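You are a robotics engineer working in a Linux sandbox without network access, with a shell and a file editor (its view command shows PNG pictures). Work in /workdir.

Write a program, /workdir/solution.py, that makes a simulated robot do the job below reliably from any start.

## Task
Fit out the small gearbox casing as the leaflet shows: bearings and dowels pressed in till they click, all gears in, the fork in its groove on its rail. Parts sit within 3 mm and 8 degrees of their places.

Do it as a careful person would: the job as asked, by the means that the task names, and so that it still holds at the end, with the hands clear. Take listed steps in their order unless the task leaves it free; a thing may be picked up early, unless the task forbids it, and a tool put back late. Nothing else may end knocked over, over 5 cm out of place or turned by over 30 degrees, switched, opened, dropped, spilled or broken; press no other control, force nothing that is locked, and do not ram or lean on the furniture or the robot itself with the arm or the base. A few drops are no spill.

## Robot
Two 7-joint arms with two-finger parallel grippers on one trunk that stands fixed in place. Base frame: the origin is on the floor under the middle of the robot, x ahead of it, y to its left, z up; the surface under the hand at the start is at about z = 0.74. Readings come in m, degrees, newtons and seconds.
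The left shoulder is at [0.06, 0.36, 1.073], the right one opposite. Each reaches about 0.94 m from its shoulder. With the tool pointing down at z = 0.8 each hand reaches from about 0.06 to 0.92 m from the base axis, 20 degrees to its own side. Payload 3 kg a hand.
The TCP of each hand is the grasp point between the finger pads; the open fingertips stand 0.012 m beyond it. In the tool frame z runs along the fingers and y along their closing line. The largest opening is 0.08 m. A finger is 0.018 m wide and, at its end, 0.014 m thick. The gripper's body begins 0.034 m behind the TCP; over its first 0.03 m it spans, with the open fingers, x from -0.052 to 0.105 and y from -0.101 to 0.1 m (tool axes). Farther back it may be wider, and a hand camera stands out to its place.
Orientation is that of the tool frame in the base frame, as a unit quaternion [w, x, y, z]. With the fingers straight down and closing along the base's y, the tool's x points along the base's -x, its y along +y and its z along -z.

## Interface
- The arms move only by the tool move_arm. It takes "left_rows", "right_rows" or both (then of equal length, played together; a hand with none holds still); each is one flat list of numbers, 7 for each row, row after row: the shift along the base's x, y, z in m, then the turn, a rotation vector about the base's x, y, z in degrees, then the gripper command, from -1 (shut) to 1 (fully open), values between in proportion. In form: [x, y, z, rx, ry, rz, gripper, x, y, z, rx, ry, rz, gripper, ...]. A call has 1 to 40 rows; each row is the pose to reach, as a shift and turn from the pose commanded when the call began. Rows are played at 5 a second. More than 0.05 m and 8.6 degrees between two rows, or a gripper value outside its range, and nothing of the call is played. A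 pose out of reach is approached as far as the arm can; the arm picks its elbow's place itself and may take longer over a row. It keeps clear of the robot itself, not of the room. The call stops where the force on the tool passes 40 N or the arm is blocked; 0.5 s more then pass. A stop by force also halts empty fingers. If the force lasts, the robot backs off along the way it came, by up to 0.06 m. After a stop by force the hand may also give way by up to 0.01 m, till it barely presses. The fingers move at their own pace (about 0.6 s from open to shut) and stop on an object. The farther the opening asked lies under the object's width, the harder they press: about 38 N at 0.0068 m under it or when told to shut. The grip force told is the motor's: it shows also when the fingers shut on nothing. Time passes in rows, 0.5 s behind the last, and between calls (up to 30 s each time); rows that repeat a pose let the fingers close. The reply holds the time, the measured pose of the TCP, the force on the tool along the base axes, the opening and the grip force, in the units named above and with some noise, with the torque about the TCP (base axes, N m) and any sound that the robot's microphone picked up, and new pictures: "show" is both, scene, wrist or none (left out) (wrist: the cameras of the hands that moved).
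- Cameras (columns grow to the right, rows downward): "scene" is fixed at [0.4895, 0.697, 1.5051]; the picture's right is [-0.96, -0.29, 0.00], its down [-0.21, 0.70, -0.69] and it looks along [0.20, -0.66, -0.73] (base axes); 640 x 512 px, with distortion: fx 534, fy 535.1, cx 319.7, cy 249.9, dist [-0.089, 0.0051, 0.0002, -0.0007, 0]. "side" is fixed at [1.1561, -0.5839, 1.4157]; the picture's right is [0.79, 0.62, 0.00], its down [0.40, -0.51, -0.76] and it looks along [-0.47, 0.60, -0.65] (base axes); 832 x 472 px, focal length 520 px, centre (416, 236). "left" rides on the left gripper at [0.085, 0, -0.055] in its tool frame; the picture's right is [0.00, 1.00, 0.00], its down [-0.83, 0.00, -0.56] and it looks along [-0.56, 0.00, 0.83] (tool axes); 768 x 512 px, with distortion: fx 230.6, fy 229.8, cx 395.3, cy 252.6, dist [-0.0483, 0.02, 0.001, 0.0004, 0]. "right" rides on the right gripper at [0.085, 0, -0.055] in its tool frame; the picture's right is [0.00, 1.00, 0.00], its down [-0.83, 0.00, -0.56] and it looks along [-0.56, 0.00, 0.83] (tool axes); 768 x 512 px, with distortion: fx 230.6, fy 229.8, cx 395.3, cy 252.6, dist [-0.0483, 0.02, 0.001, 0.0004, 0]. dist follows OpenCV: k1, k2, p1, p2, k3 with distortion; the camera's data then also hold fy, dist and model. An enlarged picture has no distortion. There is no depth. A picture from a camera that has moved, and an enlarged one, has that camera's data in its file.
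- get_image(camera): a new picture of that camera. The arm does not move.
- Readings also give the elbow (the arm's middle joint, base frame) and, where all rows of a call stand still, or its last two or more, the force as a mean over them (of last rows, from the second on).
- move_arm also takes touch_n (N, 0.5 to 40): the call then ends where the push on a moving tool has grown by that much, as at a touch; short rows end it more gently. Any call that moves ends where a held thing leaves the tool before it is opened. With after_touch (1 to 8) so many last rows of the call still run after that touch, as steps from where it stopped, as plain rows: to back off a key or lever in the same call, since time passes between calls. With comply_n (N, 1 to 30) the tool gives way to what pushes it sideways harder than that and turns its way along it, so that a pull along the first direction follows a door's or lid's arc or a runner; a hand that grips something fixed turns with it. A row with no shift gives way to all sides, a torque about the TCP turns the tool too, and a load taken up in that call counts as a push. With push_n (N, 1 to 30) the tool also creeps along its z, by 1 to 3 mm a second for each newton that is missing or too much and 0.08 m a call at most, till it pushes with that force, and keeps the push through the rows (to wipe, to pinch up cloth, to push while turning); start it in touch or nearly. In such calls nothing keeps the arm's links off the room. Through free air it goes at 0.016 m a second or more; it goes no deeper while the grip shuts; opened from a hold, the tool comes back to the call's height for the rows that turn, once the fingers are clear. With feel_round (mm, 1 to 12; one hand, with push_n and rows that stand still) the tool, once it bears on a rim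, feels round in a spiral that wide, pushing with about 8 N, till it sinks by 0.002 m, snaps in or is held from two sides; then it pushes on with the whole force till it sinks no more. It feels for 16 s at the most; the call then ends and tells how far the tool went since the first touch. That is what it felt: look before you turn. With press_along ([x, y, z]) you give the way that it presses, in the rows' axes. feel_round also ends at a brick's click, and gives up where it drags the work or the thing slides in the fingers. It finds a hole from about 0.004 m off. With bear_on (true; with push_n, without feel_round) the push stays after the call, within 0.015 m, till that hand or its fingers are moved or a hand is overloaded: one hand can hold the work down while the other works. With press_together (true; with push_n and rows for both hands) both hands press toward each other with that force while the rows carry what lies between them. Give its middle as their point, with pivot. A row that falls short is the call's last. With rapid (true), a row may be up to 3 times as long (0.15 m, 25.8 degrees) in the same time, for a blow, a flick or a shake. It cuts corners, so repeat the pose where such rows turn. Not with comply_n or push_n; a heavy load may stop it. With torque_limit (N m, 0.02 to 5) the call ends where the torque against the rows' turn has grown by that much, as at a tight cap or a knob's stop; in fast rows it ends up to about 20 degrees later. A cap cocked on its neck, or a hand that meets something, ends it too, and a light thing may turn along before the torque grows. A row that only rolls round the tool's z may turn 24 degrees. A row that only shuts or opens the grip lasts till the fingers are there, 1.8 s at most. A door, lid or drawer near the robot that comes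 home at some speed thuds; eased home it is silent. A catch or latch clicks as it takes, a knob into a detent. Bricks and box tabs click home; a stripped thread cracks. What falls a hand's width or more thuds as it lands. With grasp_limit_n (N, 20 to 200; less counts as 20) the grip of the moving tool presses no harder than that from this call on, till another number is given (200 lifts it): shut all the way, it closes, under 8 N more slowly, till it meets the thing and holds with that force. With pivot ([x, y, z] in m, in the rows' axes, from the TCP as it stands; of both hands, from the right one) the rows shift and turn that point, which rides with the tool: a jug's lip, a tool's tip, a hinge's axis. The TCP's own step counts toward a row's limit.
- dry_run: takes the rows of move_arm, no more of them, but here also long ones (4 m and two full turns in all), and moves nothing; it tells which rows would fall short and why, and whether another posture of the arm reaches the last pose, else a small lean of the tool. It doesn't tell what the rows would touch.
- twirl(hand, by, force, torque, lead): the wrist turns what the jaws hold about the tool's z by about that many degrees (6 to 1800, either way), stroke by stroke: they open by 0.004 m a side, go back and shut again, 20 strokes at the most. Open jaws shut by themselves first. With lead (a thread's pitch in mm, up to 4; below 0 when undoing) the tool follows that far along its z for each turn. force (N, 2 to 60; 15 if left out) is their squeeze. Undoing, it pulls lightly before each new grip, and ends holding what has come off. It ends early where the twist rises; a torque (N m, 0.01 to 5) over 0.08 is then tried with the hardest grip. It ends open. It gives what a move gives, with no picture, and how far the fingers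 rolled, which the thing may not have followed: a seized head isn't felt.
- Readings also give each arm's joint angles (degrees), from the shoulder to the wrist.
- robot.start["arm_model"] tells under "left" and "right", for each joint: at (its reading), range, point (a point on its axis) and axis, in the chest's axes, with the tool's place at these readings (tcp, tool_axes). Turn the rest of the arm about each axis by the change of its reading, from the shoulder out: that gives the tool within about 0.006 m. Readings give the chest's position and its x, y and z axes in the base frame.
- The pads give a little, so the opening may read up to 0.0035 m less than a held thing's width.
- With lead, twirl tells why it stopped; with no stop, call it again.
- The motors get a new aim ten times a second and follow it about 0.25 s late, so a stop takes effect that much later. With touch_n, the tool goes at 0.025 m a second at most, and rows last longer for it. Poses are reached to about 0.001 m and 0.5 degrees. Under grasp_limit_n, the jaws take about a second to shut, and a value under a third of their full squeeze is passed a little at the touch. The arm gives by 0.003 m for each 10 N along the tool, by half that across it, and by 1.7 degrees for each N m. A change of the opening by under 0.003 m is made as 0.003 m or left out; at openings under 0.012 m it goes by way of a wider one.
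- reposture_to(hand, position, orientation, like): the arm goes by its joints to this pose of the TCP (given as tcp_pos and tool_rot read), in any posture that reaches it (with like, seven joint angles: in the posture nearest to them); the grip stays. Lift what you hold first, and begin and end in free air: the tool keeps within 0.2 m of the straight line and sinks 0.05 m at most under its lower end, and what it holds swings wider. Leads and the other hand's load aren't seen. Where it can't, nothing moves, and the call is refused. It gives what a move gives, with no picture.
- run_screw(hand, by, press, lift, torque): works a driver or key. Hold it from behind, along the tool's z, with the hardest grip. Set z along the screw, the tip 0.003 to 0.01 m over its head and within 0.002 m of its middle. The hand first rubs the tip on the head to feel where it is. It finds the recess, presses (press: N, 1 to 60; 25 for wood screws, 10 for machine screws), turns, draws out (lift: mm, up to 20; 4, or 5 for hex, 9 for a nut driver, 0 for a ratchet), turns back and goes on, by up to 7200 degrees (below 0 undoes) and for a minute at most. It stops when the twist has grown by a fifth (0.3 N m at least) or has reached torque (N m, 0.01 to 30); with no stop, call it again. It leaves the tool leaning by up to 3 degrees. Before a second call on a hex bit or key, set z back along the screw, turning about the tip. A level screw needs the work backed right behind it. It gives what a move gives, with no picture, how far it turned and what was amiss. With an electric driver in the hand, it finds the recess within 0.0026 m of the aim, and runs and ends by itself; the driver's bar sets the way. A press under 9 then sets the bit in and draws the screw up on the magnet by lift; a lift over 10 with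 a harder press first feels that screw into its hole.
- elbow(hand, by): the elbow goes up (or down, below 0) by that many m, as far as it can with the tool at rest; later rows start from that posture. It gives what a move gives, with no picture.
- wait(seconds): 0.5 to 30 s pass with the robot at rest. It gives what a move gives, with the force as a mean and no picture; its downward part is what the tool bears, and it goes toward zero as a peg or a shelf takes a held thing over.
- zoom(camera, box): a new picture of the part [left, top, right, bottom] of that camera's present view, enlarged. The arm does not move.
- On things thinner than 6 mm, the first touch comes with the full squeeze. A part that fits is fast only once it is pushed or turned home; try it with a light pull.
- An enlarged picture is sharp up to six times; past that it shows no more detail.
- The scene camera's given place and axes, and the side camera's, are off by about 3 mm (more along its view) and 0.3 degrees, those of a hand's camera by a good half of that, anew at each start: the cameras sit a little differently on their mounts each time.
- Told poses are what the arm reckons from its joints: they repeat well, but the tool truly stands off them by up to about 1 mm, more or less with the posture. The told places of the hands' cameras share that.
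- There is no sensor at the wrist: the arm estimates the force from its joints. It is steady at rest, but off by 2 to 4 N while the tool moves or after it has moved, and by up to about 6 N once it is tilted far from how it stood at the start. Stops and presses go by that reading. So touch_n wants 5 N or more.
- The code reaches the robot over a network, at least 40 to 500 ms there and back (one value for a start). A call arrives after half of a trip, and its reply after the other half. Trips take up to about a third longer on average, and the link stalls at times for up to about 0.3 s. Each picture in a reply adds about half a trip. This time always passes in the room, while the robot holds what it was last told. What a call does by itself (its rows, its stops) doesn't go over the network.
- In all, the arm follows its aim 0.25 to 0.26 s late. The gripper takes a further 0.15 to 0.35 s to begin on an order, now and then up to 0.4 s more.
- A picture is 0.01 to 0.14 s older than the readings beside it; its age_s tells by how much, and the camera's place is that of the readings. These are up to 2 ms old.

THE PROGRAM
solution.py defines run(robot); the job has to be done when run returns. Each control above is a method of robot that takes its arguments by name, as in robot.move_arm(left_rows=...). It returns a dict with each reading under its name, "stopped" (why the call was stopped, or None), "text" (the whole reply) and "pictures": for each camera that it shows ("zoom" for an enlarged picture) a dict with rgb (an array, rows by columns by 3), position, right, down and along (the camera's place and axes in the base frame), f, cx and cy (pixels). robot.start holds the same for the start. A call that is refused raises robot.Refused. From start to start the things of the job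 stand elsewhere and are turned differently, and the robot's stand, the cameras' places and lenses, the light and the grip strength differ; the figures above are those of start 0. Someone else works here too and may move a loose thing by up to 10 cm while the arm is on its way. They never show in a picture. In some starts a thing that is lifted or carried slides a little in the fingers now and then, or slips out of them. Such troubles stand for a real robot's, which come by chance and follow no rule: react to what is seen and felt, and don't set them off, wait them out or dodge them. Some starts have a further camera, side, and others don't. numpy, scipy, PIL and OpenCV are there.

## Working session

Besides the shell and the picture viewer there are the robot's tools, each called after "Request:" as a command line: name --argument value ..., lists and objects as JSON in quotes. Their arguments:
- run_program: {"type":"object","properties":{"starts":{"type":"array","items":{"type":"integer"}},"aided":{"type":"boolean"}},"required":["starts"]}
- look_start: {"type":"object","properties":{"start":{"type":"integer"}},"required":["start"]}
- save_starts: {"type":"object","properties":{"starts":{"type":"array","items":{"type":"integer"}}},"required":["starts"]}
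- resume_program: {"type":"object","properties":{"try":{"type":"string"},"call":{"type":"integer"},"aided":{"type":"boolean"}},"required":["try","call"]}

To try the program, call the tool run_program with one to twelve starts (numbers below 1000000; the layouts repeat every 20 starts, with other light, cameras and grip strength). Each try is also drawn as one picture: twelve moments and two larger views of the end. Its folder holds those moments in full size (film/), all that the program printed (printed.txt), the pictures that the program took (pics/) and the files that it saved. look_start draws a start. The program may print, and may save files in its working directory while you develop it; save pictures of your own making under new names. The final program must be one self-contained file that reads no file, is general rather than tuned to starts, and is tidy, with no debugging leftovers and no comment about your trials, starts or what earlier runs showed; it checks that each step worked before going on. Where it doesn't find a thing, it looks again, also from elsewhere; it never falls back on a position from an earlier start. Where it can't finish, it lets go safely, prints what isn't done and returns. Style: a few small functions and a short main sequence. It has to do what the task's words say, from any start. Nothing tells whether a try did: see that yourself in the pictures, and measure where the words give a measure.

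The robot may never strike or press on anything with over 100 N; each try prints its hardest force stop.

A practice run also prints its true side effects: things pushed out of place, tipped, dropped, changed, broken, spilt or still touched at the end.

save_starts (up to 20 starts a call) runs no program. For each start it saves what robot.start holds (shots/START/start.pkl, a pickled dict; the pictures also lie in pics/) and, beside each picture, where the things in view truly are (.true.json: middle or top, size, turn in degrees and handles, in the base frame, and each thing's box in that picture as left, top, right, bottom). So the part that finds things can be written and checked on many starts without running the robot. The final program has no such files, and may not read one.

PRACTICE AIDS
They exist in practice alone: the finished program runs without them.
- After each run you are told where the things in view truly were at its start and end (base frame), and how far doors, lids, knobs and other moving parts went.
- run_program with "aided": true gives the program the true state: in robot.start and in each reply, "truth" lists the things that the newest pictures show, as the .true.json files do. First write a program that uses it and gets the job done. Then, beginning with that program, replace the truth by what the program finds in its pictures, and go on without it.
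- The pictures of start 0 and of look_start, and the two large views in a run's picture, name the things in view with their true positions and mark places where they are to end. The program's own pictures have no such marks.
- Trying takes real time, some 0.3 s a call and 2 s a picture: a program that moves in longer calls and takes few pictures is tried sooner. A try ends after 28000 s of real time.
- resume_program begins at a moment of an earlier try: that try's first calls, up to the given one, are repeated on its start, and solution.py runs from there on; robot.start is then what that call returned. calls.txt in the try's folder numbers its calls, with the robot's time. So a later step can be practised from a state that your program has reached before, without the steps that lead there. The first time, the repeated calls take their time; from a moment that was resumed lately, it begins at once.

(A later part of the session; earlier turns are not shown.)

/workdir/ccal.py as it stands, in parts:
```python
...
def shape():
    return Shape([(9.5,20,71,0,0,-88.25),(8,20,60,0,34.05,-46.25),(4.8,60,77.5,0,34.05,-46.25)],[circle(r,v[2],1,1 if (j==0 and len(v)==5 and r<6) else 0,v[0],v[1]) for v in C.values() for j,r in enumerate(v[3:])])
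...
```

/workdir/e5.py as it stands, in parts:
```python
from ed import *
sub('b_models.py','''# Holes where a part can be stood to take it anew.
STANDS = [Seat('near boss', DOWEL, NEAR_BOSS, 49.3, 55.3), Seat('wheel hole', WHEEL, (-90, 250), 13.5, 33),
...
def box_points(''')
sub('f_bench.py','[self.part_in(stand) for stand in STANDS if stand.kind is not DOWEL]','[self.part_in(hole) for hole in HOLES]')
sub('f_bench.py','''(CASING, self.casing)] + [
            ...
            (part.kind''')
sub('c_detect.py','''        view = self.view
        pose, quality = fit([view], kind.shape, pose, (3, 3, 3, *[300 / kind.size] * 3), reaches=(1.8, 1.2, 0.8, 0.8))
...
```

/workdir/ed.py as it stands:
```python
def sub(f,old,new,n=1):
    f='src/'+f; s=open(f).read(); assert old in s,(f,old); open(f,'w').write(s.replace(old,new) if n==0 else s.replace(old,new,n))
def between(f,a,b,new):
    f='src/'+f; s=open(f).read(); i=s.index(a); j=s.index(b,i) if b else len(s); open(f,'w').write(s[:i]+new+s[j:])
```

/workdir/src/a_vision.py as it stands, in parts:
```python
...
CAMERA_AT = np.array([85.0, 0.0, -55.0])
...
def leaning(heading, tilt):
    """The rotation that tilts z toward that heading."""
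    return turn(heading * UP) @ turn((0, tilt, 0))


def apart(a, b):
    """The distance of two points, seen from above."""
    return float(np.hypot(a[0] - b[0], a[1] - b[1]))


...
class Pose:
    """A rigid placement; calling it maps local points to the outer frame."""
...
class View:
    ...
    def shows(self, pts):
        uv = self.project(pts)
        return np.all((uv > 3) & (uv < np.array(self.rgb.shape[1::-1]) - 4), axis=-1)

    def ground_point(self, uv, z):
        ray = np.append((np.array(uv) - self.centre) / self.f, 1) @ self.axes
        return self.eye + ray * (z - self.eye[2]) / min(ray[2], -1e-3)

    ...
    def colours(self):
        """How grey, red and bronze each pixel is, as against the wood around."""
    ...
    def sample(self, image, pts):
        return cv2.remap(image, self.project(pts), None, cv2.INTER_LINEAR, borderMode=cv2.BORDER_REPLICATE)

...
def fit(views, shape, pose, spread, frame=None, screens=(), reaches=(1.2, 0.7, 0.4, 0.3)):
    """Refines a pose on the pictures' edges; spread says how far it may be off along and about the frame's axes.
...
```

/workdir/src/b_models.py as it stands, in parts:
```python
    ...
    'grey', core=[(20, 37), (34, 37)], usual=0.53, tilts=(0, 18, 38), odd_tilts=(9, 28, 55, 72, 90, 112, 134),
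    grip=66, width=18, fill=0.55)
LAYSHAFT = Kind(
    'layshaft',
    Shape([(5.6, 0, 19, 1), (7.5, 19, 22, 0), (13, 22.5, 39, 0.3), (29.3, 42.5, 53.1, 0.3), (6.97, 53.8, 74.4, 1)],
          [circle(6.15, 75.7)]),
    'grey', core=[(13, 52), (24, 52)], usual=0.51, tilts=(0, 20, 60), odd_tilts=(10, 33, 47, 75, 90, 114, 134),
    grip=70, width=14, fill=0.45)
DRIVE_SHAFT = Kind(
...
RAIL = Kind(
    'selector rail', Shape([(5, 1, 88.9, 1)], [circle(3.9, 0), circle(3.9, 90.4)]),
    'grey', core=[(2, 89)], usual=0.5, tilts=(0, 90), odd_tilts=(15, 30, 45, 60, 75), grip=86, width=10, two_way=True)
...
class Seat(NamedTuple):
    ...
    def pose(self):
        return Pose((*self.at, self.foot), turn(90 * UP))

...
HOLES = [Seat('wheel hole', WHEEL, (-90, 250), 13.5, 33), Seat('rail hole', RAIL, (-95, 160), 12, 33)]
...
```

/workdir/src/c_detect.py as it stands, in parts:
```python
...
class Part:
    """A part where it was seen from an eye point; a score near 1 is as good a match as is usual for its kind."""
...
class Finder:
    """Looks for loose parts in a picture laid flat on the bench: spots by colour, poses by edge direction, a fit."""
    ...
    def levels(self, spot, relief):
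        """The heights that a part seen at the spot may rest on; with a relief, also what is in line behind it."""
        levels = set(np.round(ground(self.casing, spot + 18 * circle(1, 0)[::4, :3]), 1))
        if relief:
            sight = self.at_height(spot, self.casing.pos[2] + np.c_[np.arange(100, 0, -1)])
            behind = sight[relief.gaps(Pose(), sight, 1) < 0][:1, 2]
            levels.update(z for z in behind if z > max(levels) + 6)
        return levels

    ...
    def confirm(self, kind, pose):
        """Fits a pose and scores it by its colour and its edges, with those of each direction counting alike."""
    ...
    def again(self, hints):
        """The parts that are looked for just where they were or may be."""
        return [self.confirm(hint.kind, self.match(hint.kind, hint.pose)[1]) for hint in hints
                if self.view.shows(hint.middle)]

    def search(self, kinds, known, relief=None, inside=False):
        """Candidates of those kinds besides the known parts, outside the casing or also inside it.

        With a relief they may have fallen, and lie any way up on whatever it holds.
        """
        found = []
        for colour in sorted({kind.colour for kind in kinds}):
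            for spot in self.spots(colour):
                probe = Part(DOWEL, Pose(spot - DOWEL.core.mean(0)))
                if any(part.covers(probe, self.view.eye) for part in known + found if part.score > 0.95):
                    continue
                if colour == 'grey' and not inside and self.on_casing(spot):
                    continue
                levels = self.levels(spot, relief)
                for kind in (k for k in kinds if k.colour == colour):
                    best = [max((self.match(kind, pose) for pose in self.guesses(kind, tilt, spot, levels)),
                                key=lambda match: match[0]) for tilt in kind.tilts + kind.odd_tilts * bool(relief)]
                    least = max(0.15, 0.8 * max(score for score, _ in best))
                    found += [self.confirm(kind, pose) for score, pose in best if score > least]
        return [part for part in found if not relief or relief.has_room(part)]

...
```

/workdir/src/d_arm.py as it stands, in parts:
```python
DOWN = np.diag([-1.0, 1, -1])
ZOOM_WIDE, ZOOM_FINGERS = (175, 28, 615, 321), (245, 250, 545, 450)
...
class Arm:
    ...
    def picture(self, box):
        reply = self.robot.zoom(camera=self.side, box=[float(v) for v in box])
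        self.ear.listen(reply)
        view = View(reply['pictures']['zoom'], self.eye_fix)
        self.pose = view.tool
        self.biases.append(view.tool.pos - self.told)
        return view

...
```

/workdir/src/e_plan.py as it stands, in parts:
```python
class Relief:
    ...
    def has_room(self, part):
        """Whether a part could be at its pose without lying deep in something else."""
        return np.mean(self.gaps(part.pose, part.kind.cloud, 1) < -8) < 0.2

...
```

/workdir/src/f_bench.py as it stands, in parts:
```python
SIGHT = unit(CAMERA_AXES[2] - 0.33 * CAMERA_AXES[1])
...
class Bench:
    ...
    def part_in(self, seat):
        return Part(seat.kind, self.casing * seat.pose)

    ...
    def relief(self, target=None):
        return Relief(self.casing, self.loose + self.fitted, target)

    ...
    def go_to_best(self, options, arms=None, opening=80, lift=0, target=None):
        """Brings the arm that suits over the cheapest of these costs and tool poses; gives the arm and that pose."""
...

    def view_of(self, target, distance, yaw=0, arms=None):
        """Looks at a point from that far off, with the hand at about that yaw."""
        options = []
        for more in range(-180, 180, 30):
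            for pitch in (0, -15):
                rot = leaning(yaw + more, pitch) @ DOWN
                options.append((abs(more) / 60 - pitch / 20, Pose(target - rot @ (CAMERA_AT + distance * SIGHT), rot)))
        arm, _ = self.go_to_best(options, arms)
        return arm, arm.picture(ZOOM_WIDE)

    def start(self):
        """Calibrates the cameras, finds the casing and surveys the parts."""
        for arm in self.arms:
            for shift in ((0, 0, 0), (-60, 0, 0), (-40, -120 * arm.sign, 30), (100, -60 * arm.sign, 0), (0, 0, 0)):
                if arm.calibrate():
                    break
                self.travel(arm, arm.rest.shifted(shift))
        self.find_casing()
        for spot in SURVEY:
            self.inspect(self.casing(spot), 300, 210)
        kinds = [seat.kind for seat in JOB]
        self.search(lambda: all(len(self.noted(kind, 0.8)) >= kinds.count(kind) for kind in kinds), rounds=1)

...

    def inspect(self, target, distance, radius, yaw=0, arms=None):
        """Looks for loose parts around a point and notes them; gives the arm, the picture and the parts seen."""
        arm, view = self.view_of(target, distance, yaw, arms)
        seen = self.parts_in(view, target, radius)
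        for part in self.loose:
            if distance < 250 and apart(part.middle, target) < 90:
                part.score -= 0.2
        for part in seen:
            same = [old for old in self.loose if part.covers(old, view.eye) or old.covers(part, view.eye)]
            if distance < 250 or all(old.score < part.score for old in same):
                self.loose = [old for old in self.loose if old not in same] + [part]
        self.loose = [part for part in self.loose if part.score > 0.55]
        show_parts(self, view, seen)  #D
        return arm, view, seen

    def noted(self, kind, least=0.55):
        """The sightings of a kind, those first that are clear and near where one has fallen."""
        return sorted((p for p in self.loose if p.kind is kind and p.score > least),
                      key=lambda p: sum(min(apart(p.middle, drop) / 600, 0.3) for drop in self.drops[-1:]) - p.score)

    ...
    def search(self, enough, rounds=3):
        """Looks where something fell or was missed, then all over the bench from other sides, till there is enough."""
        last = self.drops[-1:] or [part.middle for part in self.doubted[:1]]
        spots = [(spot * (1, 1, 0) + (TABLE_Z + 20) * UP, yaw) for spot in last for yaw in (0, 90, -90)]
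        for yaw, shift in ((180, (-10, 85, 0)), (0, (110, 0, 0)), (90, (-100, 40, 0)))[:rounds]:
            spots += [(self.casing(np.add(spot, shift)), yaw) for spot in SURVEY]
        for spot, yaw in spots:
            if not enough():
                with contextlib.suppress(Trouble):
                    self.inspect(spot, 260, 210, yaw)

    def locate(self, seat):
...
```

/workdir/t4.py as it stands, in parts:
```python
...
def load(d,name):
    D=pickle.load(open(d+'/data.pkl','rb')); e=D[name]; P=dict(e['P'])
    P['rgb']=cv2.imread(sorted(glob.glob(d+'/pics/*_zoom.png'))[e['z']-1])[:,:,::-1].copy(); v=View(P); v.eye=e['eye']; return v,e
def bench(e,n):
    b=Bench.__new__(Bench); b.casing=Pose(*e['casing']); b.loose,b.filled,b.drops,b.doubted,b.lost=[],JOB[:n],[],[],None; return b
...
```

```bash
cd /workdir; export OMP_NUM_THREADS=1 OPENBLAS_NUM_THREADS=1; sed -n 285,333p runs/021_start93/log.txt | cut -c1-130 | paste - - | cut -c1-220; sed -n 248,258p runs/021_start93/log.txt | cut -c1-220; sed -n 265,270p runs/021_start82/log.txt | cut -c1-200; cat > t8.py <<'E'
from t4 import *
from t5 import loadall
out=[]
for d in sorted(glob.glob('runs/021*')):
    D=pickle.load(open(d+'/data.pkl','rb')); row=[]
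    for name in [k for k in D if 'seen' in k][:70]:
        e=D[name]; b=bench(e,0); hint=b.part_in(HOLES[1])
        T=[t for t in e['truth'] if t['name']=='selector rail']
        if not T or np.linalg.norm(np.array(T[0]['centre'])*1000-hint.pose((0,0,45)))>5: continue
        v,e=load(d,name)
        if not v.shows(hint.pose(RAIL.shape.skin)).all() or apart(hint.middle,v.ground_point((384,256),760))>150: continue
        f=Finder(v,b.casing,hint.middle,40); p=f.again([hint])[0]; p0=f.confirm(RAIL,hint.pose)
        fill=v.sample(f.colours['grey'],p0.pose(RAIL.core)[None]).mean()
        q=fit([v],RAIL.shape,hint.pose,[3]*6,screens=[(Blocks,b.casing)],reaches=(1.8,1.2,.8,.8))[1]/RAIL.usual
        row.append('%s %.2f/%.2f q%.2f f%.2f'%(name[1:4],p.score,p0.score,q,fill))
    print(d[-2:],' | '.join(row[:12]))
E
python t8.py
```

```text
  412 ===== selector rail	  416 seen 
  416       pic d074_seen call 257	  422 seen 
  422       pic d075_seen call 260	  426 seen dowel 1.00 (-80.2 -353.7 5.2) t84; dowel 0.89 (-123.6 -321.5 17.4) t96
  426       pic d076_seen call 262	  430 seen dowel 1.04 (-124.4 -321.1 16.9) t86
  430       pic d077_seen call 265	  434 seen selector rail 0.86 (-93.8 159.7 100.0) t0
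  434       pic d078_seen call 268	  438 seen 
  438       pic d079_seen call 271	  442 seen dowel 0.99 (-80.2 -353.7 5.2) t84; dowel 0.93 (-123.6 -321.5 17.5) t95
  442       pic d080_seen call 273	  446 seen dowel 1.01 (-124.4 -321.2 16.6) t88
  446       pic d081_seen call 276	  449 seen selector rail 0.75 (-93.8 159.4 100.1) t0
  449       pic d082_seen call 278	  451 seen 
  451       pic d083_seen call 280	  456 seen dowel 1.02 (-80.4 -353.9 5.1) t84; dowel 0.91 (-123.9 -321.6 17.4) t96
  456       pic d084_seen call 282	  459 seen dowel 1.02 (-124.3 -321.4 16.8) t88
  459       pic d085_seen call 284	  462 seen selector rail 0.67 (-94.0 159.7 100.1) t0
  462       pic d086_seen call 286	  469 seen 
  469       pic d087_seen call 289	  477 seen dowel 1.00 (-80.2 -354.0 5.1) t84; dowel 0.92 (-123.7 -321.7 17.2) t95
  477       pic d088_seen call 292	  481 seen dowel 1.03 (-124.5 -321.9 16.6) t87
  481       pic d089_seen call 295	  484 seen 
  484       pic d090_seen call 297	  486 seen selector rail 0.67 (-103.2 154.5 88.0) t1
  486       pic d091_seen call 299	  491 seen 
  491       pic d092_seen call 301	  491 !! no selector rail was found
  491 ===== selector rail	  496 seen dowel 1.01 (-80.2 -353.8 5.2) t84; dowel 0.91 (-123.8 -321.6 17.3) t95
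  496       pic d093_seen call 304	  500 seen dowel 1.04 (-124.3 -321.4 16.9) t88
  500       pic d094_seen call 306	  502 seen selector rail 1.06 (-93.8 159.8 100.0) t0
  502       pic d095_seen call 308	  505 seen selector rail 0.76 (-94.2 159.7 100.5) t2
  505       pic d096_seen call 310	
  358 ===== selector fork
  366 seen selector fork 0.92 (47.1 -344.1 17.2) t3
  366       pic d065_seen call 225
  366 plan 0.7 r pick(y1 t3) place(y-75 t0) -> selector fork contact 11.5
  368 close selector fork 0.80 (0.21 0.21 1.09) 1.81
  368       pic d066_close call 227
  368    part est (718.5 -336.5 753.5) tilt 0.00 low -0.11 est-true (-2.48 -0.54 -0.50) true tilt 1.00
  368 plan 0.5 r pick(y16 t0) place(y-60 t0) -> selector fork contact 13.5
  372    mv r 6 touch_n at (738.6 -341.4 768.6) err (0.69 0.01 3.65) 0.00 F (-1.20 -0.50 5.9) w 26.60 g 0.00 q [22,51,-23,93,27,42,-30] 
  372 !! the fingers met something on the way down
  374    mv r 4  at (738.1 -342.0 807.2) err (-0.50 -0.60 -3.40) 0.00 F (0.60 0.00 -1.60) w 26.40 g 0.10 q [23,46,-24,95,25,44,-29] 
  384       pic d070_check call 237
  384    check est (624.7 -112.7 825.4) tilt 2.03 low 52.92 est-true (-0.29 -0.70 -0.62) true tilt 2.00
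  384 ===== selector rail
  388 seen selector rail 0.68 (-100.1 160.4 121.3) t3
  388       pic d071_seen call 239
  388 plan 0.5 r pick(y-0 t3) place(y45 t0) -> selector rail contact 14.0
77 005 0.73/0.76 q0.77 f1.00 | 006 1.18/1.19 q1.19 f1.00 | 080 0.66/0.68 q0.68 f1.00
82 005 1.03/1.02 q1.03 f1.00 | 006 1.16/1.16 q1.15 f1.00 | 015 1.04/1.05 q1.05 f0.95 | 071 0.60/0.60 q0.61 f1.00 | 075 1.26/1.26 q1.26 f1.00 | 076 0.92/0.94 q0.92 f0.79
84 005 0.97/0.96 q0.96 f1.00 | 006 0.93/0.93 q0.93 f1.00 | 029 0.85/0.85 q0.86 f0.69 | 062 1.29/1.28 q1.27 f1.00 | 063 1.26/1.27 q1.27 f1.00 | 070 1.30/1.27 q1.27 f1.00 | 071 1.06/1.05 q1.06 f1.00 | 079 1.28/1.28 q1.26 f1.00 | 080 1.26/1.27 q1.27 f0.99 | 088 1.31/1.27 q1.27 f1.00 | 089 0.94/0.93 q0.93 f1.00 | 101 0.80/0.80 q0.80 f0.99
85 005 0.85/0.87 q0.87 f1.00 | 006 0.82/0.83 q0.82 f1.00 | 008 0.68/0.68 q0.71 f0.66 | 036 0.00/0.00 q0.27 f0.00 | 046 0.00/0.00 q0.18 f0.00 | 047 0.00/0.00 q0.16 f0.00 | 057 0.00/0.00 q0.14 f0.00 | 058 0.00/0.00 q0.19 f0.00 | 067 0.00/0.00 q0.23 f0.00 | 068 0.00/0.00 q0.21 f0.00 | 080 0.00/0.00 q0.21 f0.00 | 085 0.00/0.00 q0.17 f0.00
87 005 1.10/1.10 q1.10 f1.00 | 006 1.06/1.06 q1.06 f1.00 | 036 0.76/0.76 q0.76 f1.00 | 071 0.69/0.73 q0.73 f1.00
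88 005 0.99/0.99 q0.99 f1.00 | 006 1.05/1.05 q1.04 f1.00 | 010 1.24/1.20 q1.20 f0.89 | 011 0.89/0.88 q0.88 f1.00 | 021 0.78/0.78 q0.87 f0.63 | 042 0.87/0.86 q0.86 f1.00 | 077 0.73/0.75 q0.75 f1.00
92 005 0.73/0.62 q0.62 f1.00 | 006 1.15/1.15 q1.15 f1.00 | 010 1.06/1.09 q1.09 f0.94 | 011 1.22/1.18 q1.19 f1.00 | 033 1.12/1.12 q1.12 f0.86 | 062 0.99/0.99 q0.99 f0.96 | 078 0.84/0.83 q0.83 f1.00
93 005 0.92/0.89 q0.89 f1.00 | 006 1.18/1.18 q1.18 f1.00 | 037 1.13/1.13 q1.14 f1.00 | 044 0.97/0.96 q1.04 f0.65 | 074 0.62/0.61 q0.61 f1.00 | 075 0.73/0.72 q0.72 f1.00 | 078 1.06/1.10 q1.11 f1.00 | 079 0.81/0.80 q0.80 f1.00 | 082 1.05/1.11 q1.11 f1.00 | 083 0.74/0.72 q0.72 f1.00 | 086 1.07/1.12 q1.11 f1.00 | 087 0.72/0.75 q0.75 f1.00
95 005 1.00/1.00 q1.00 f1.00 | 006 0.97/0.97 q0.97 f1.00 | 010 1.03/1.05 q1.24 f0.59 | 011 0.93/0.94 q0.94 f0.93 | 019 1.15/1.14 q1.15 f0.69 | 075 0.61/0.61 q0.63 f0.85
96 005 0.96/0.89 q0.91 f1.00 | 006 1.05/1.05 q1.05 f1.00 | 032 1.10/1.10 q1.10 f0.87 | 039 1.00/1.01 q1.00 f1.00 | 074 0.71/0.70 q0.71 f0.97
97 005 0.59/0.59 q0.60 f1.00 | 006 1.16/1.16 q1.16 f1.00 | 074 0.77/0.76 q0.77 f1.00
98 005 0.64/0.64 q0.64 f1.00 | 006 1.04/1.05 q1.04 f1.00 | 056 0.87/0.85 q0.85 f0.76 | 077 0.81/0.80 q0.81 f1.00
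```

```bash
cd /workdir; export OMP_NUM_THREADS=1 OPENBLAS_NUM_THREADS=1; python - <<'E'
from ed import *
sub('b_models.py',"grip=70, width=14, fill=0.45)","grip=70, width=14, fill=0.52)")
sub('b_models.py',"    grip=66, width=18, fill=0.55)","    grip=66, width=18, fill=0.6)")
sub('c_detect.py','''        return [part for part in found if not relief or relief.has_room(part)]''','''        if relief:
            found += [self.confirm(part.kind, part.pose) for part in found if part.score > 0.55]
        return [part for part in found if not relief or relief.has_room(part)]''')
between('f_bench.py','    def view_of(','    def start(','''    def view_of(self, target, distance, yaw=0, lean=0, arms=None):
        """Looks at a point from that far off, with the hand at about that yaw and lean."""
        options = []
        for more_yaw, more_lean in itertools.product(range(-180, 180, 30), (0, 15)):
            rot = leaning(yaw + more_yaw, -lean - more_lean) @ DOWN
            tool = Pose(target - rot @ (CAMERA_AT + distance * SIGHT), rot)
            options.append((abs(more_yaw) / 60 + more_lean / 20, tool))
        arm, _ = self.go_to_best(options, arms)
        return arm, arm.picture(ZOOM_WIDE)

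''')
sub('f_bench.py',"def inspect(self, target, distance, radius, yaw=0, arms=None):","def inspect(self, target, distance, radius, **approach):")
sub('f_bench.py',"self.view_of(target, distance, yaw, arms)","self.view_of(target, distance, **approach)")
sub('f_bench.py',"self.inspect(spot, 260, 210, yaw)","self.inspect(spot, 260, 210, yaw=yaw)")
sub('f_bench.py','''                with contextlib.suppress(Trouble):
                    arm, view, seen = self.inspect(noted.middle, 190, 140, next(self.sides) if attempt else 0, [nearer])
''','''                yaw, lean = next(self.sides) if attempt else 0, 18 * (seat.kind is RAIL or attempt % 3 == 2)
                with contextlib.suppress(Trouble):
                    arm, view, seen = self.inspect(noted.middle, 190, 140, yaw=yaw, lean=lean, arms=[nearer])
''')
E
python build.py; python t6.py | grep -v float64; cat lg.py
```

```text
1808 lines
d014_seen true 0.77 q 0.77 fill 0.94 match 0.19 spots [ 7.  8. 18.] [('0.69', 2, 140), ('0.68', 35, 30), ('0.68', 36, 30), ('0.63', 14, 60), ('0.63', 35, 31), ('0.63', 14, 60), ('0.62', 15, 60)]
d015_seen true 0.77 q 0.77 fill 0.95 match 0.19 spots [ 5. 16. 64.] [('0.77', 1, 135), ('0.66', 14, 59), ('0.65', 14, 58), ('0.63', 36, 31), ('0.62', 1, 135), ('0.61', 25, 49), ('0.60', 26, 48)]
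d016_seen true 0.76 q 0.75 fill 0.88 match 0.20 spots [ 6. 45. 49.] [('0.65', 31, 14), ('0.64', 86, 91), ('0.64', 4, 133), ('0.62', 4, 133), ('0.62', 86, 91), ('0.61', 29, 21), ('0.59', 32, 13)]
d018_seen true 0.66 q 0.79 fill 0.43 match 0.22 spots [ 0. 12. 63.] [('0.67', 1, 59), ('0.67', 1, 59), ('0.67', 9, 133), ('0.66', 14, 49), ('0.66', 14, 48), ('0.65', 8, 132), ('0.65', 9, 133)]
d021_seen true 1.15 q 1.15 fill 0.71 match 0.40 spots [10. 37. 37.] [('1.15', 2, 64), ('1.14', 1, 62), ('1.13', 2, 62), ('1.07', 21, 49), ('1.06', 2, 66), ('0.94', 21, 49), ('0.77', 88, 131)]
d024_seen true 0.72 q 1.01 fill 0.43 match 0.21 spots [ 4.  6. 19.] [('0.72', 2, 59), ('0.72', 2, 59), ('0.72', 2, 59), ('0.71', 2, 59), ('0.71', 2, 59), ('0.70', 2, 59), ('0.66', 10, 46)]
d025_seen true 1.07 q 1.06 fill 0.70 match 0.37 spots [ 2. 10. 32.] [('1.07', 1, 64), ('1.06', 2, 62), ('1.04', 2, 61), ('1.01', 1, 67), ('0.92', 16, 51), ('0.92', 17, 49), ('0.63', 126, 91)]
d026_seen true 0.77 q 0.84 fill 0.50 match 0.26 spots [ 1.  9. 20.] [('0.78', 2, 60), ('0.78', 2, 60), ('0.78', 2, 60), ('0.77', 1, 60), ('0.77', 1, 60), ('0.77', 1, 60), ('0.67', 2, 71)]
"""summary of runs: python lg.py 014 [-v]"""
import sys,glob,re
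for d in sorted(glob.glob('runs/%s_*'%sys.argv[1]),key=lambda d:int(d.split('start')[1])):
    try: L=open(d+'/log.txt').read().split('\n')
    except: print(d,'no log'); continue
    P=open(d+'/printed.txt').read().strip().split('\n')
    print('##',d[5:],'|',' | '.join(p[:110] for p in P[-2:]))
    seat=''
    for l in L:
        if '=====' in l: seat=l.split('=====')[1].strip()
        bad='!!' in l or 'feel_round' in l or 'comply' in l or 'passed its limit' in l or 'thud' in l or 'plan none' in l or 'blocked' in l or 'left the' in l
        m=re.search(r'hand est.*est-true \((\S+) (\S+) (\S+)\)',l)
        if m and max(abs(float(x)) for x in m.groups())>3: bad=True
        m=re.search(r'^ *\d+ (hold|check) (\S+)',l)
        if m and float(m.group(2))<.45: bad=True
        if bad: print('   ',seat[:12].ljust(12),re.sub(' +',' ',l)[:int(sys.argv[2]) if len(sys.argv)>2 else 150])
```

```bash
cd /workdir; export OMP_NUM_THREADS=1 OPENBLAS_NUM_THREADS=1; python - <<'E'
from ed import *
sub('b_models.py',"core=[(13, 52), (24, 52)], usual=0.51","core=[(13, 50), (25, 44)], usual=0.51")
E
python build.py; python t6.py | grep -v float64; python - <<'E'
from t4 import *
K=LAYSHAFT
for d in sorted(glob.glob('runs/021*')):
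    D=pickle.load(open(d+'/data.pkl','rb')); row=[]
    for name in [k for k in D if 'seen' in k][:14]:
        e=D[name]; b=bench(e,0)
        T=[t for t in e['truth'] if 'layshaft' in t['name'] and t.get('tilt',0)<5]
        if not T: continue
        pose=Pose(np.array(T[0]['centre'])*1000-(0,0,38))
        v,e=load(d,name)
        if not v.shows(pose(K.shape.skin)).all() or apart(pose.pos,v.ground_point((384,256),760))>170: continue
        f=Finder(v,b.casing,pose.pos,40); p=f.again([Part(K,pose)])[0]
        row.append('%.2f f%.2f'%(p.score,v.sample(f.colours['grey'],p.pose(K.core)[None]).mean()))
    print(d[-2:],' | '.join(row))
E
```

```text
1808 lines
d014_seen true 0.77 q 0.77 fill 0.95 match 0.19 spots [ 8. 10. 19.] [('0.69', 1, 140), ('0.68', 24, 30), ('0.67', 24, 30), ('0.65', 1, 139), ('0.64', 2, 61), ('0.64', 3, 60), ('0.64', 2, 60)]
d015_seen true 0.77 q 0.77 fill 0.98 match 0.18 spots [ 8. 17. 64.] [('0.67', 2, 59), ('0.66', 3, 58), ('0.65', 3, 58), ('0.65', 2, 59), ('0.61', 13, 49), ('0.61', 14, 48), ('0.60', 24, 32)]
d016_seen true 0.76 q 0.75 fill 0.85 match 0.20 spots [ 9. 46. 50.] [('0.64', 4, 133), ('0.64', 3, 133), ('0.61', 20, 30), ('0.61', 19, 31), ('0.57', 12, 46), ('0.55', 19, 20), ('0.55', 11, 45)]
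d018_seen true 0.78 q 0.79 fill 0.65 match 0.27 spots [ 6.  7. 70.] [('0.79', 1, 59), ('0.79', 1, 59), ('0.79', 1, 59), ('0.79', 1, 59), ('0.70', 5, 48), ('0.70', 6, 49), ('0.66', 7, 48)]
d021_seen true 1.15 q 1.15 fill 0.70 match 0.40 spots [ 9. 35. 36.] [('1.16', 1, 62), ('1.15', 1, 64), ('1.14', 2, 62), ('1.06', 2, 66), ('1.06', 22, 49), ('0.96', 22, 48), ('0.81', 79, 113)]
d024_seen true 1.00 q 1.01 fill 0.46 match 0.29 spots [ 5.  8. 15.] [('1.00', 2, 60), ('0.99', 2, 59), ('0.70', 139, 135), ('0.69', 139, 134), ('0.46', 114, 11), ('0.45', 106, 47), ('0.45', 105, 47)]
d025_seen true 1.07 q 1.06 fill 0.70 match 0.38 spots [ 1.  9. 34.] [('1.07', 1, 64), ('1.06', 2, 62), ('1.04', 2, 61), ('1.01', 1, 67), ('0.95', 18, 42), ('0.87', 19, 44), ('0.77', 148, 25)]
d026_seen true 0.84 q 0.84 fill 0.61 match 0.29 spots [ 5.  5. 16.] [('0.84', 2, 60), ('0.84', 2, 60), ('0.84', 2, 60), ('0.84', 1, 60), ('0.84', 1, 60), ('0.84', 1, 60), ('0.75', 4, 48)]
77 0.99 f0.85 | 1.08 f0.85 | 1.13 f0.82
82 0.87 f0.87 | 0.99 f1.00
84 0.92 f0.83 | 0.87 f0.83 | 0.86 f1.00
85 
87 0.97 f0.89 | 1.01 f0.82 | 0.91 f0.88 | 0.98 f0.99
88 0.76 f0.82
92 0.94 f0.86 | 0.99 f0.84 | 1.03 f0.98
93 1.04 f1.00 | 1.05 f1.00 | 0.97 f0.99
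95 0.98 f0.88 | 0.91 f0.85 | 0.98 f0.96
96 0.86 f0.84
97 0.95 f0.86 | 1.05 f0.83 | 0.96 f1.00
98 0.91 f0.85 | 0.94 f0.81
```

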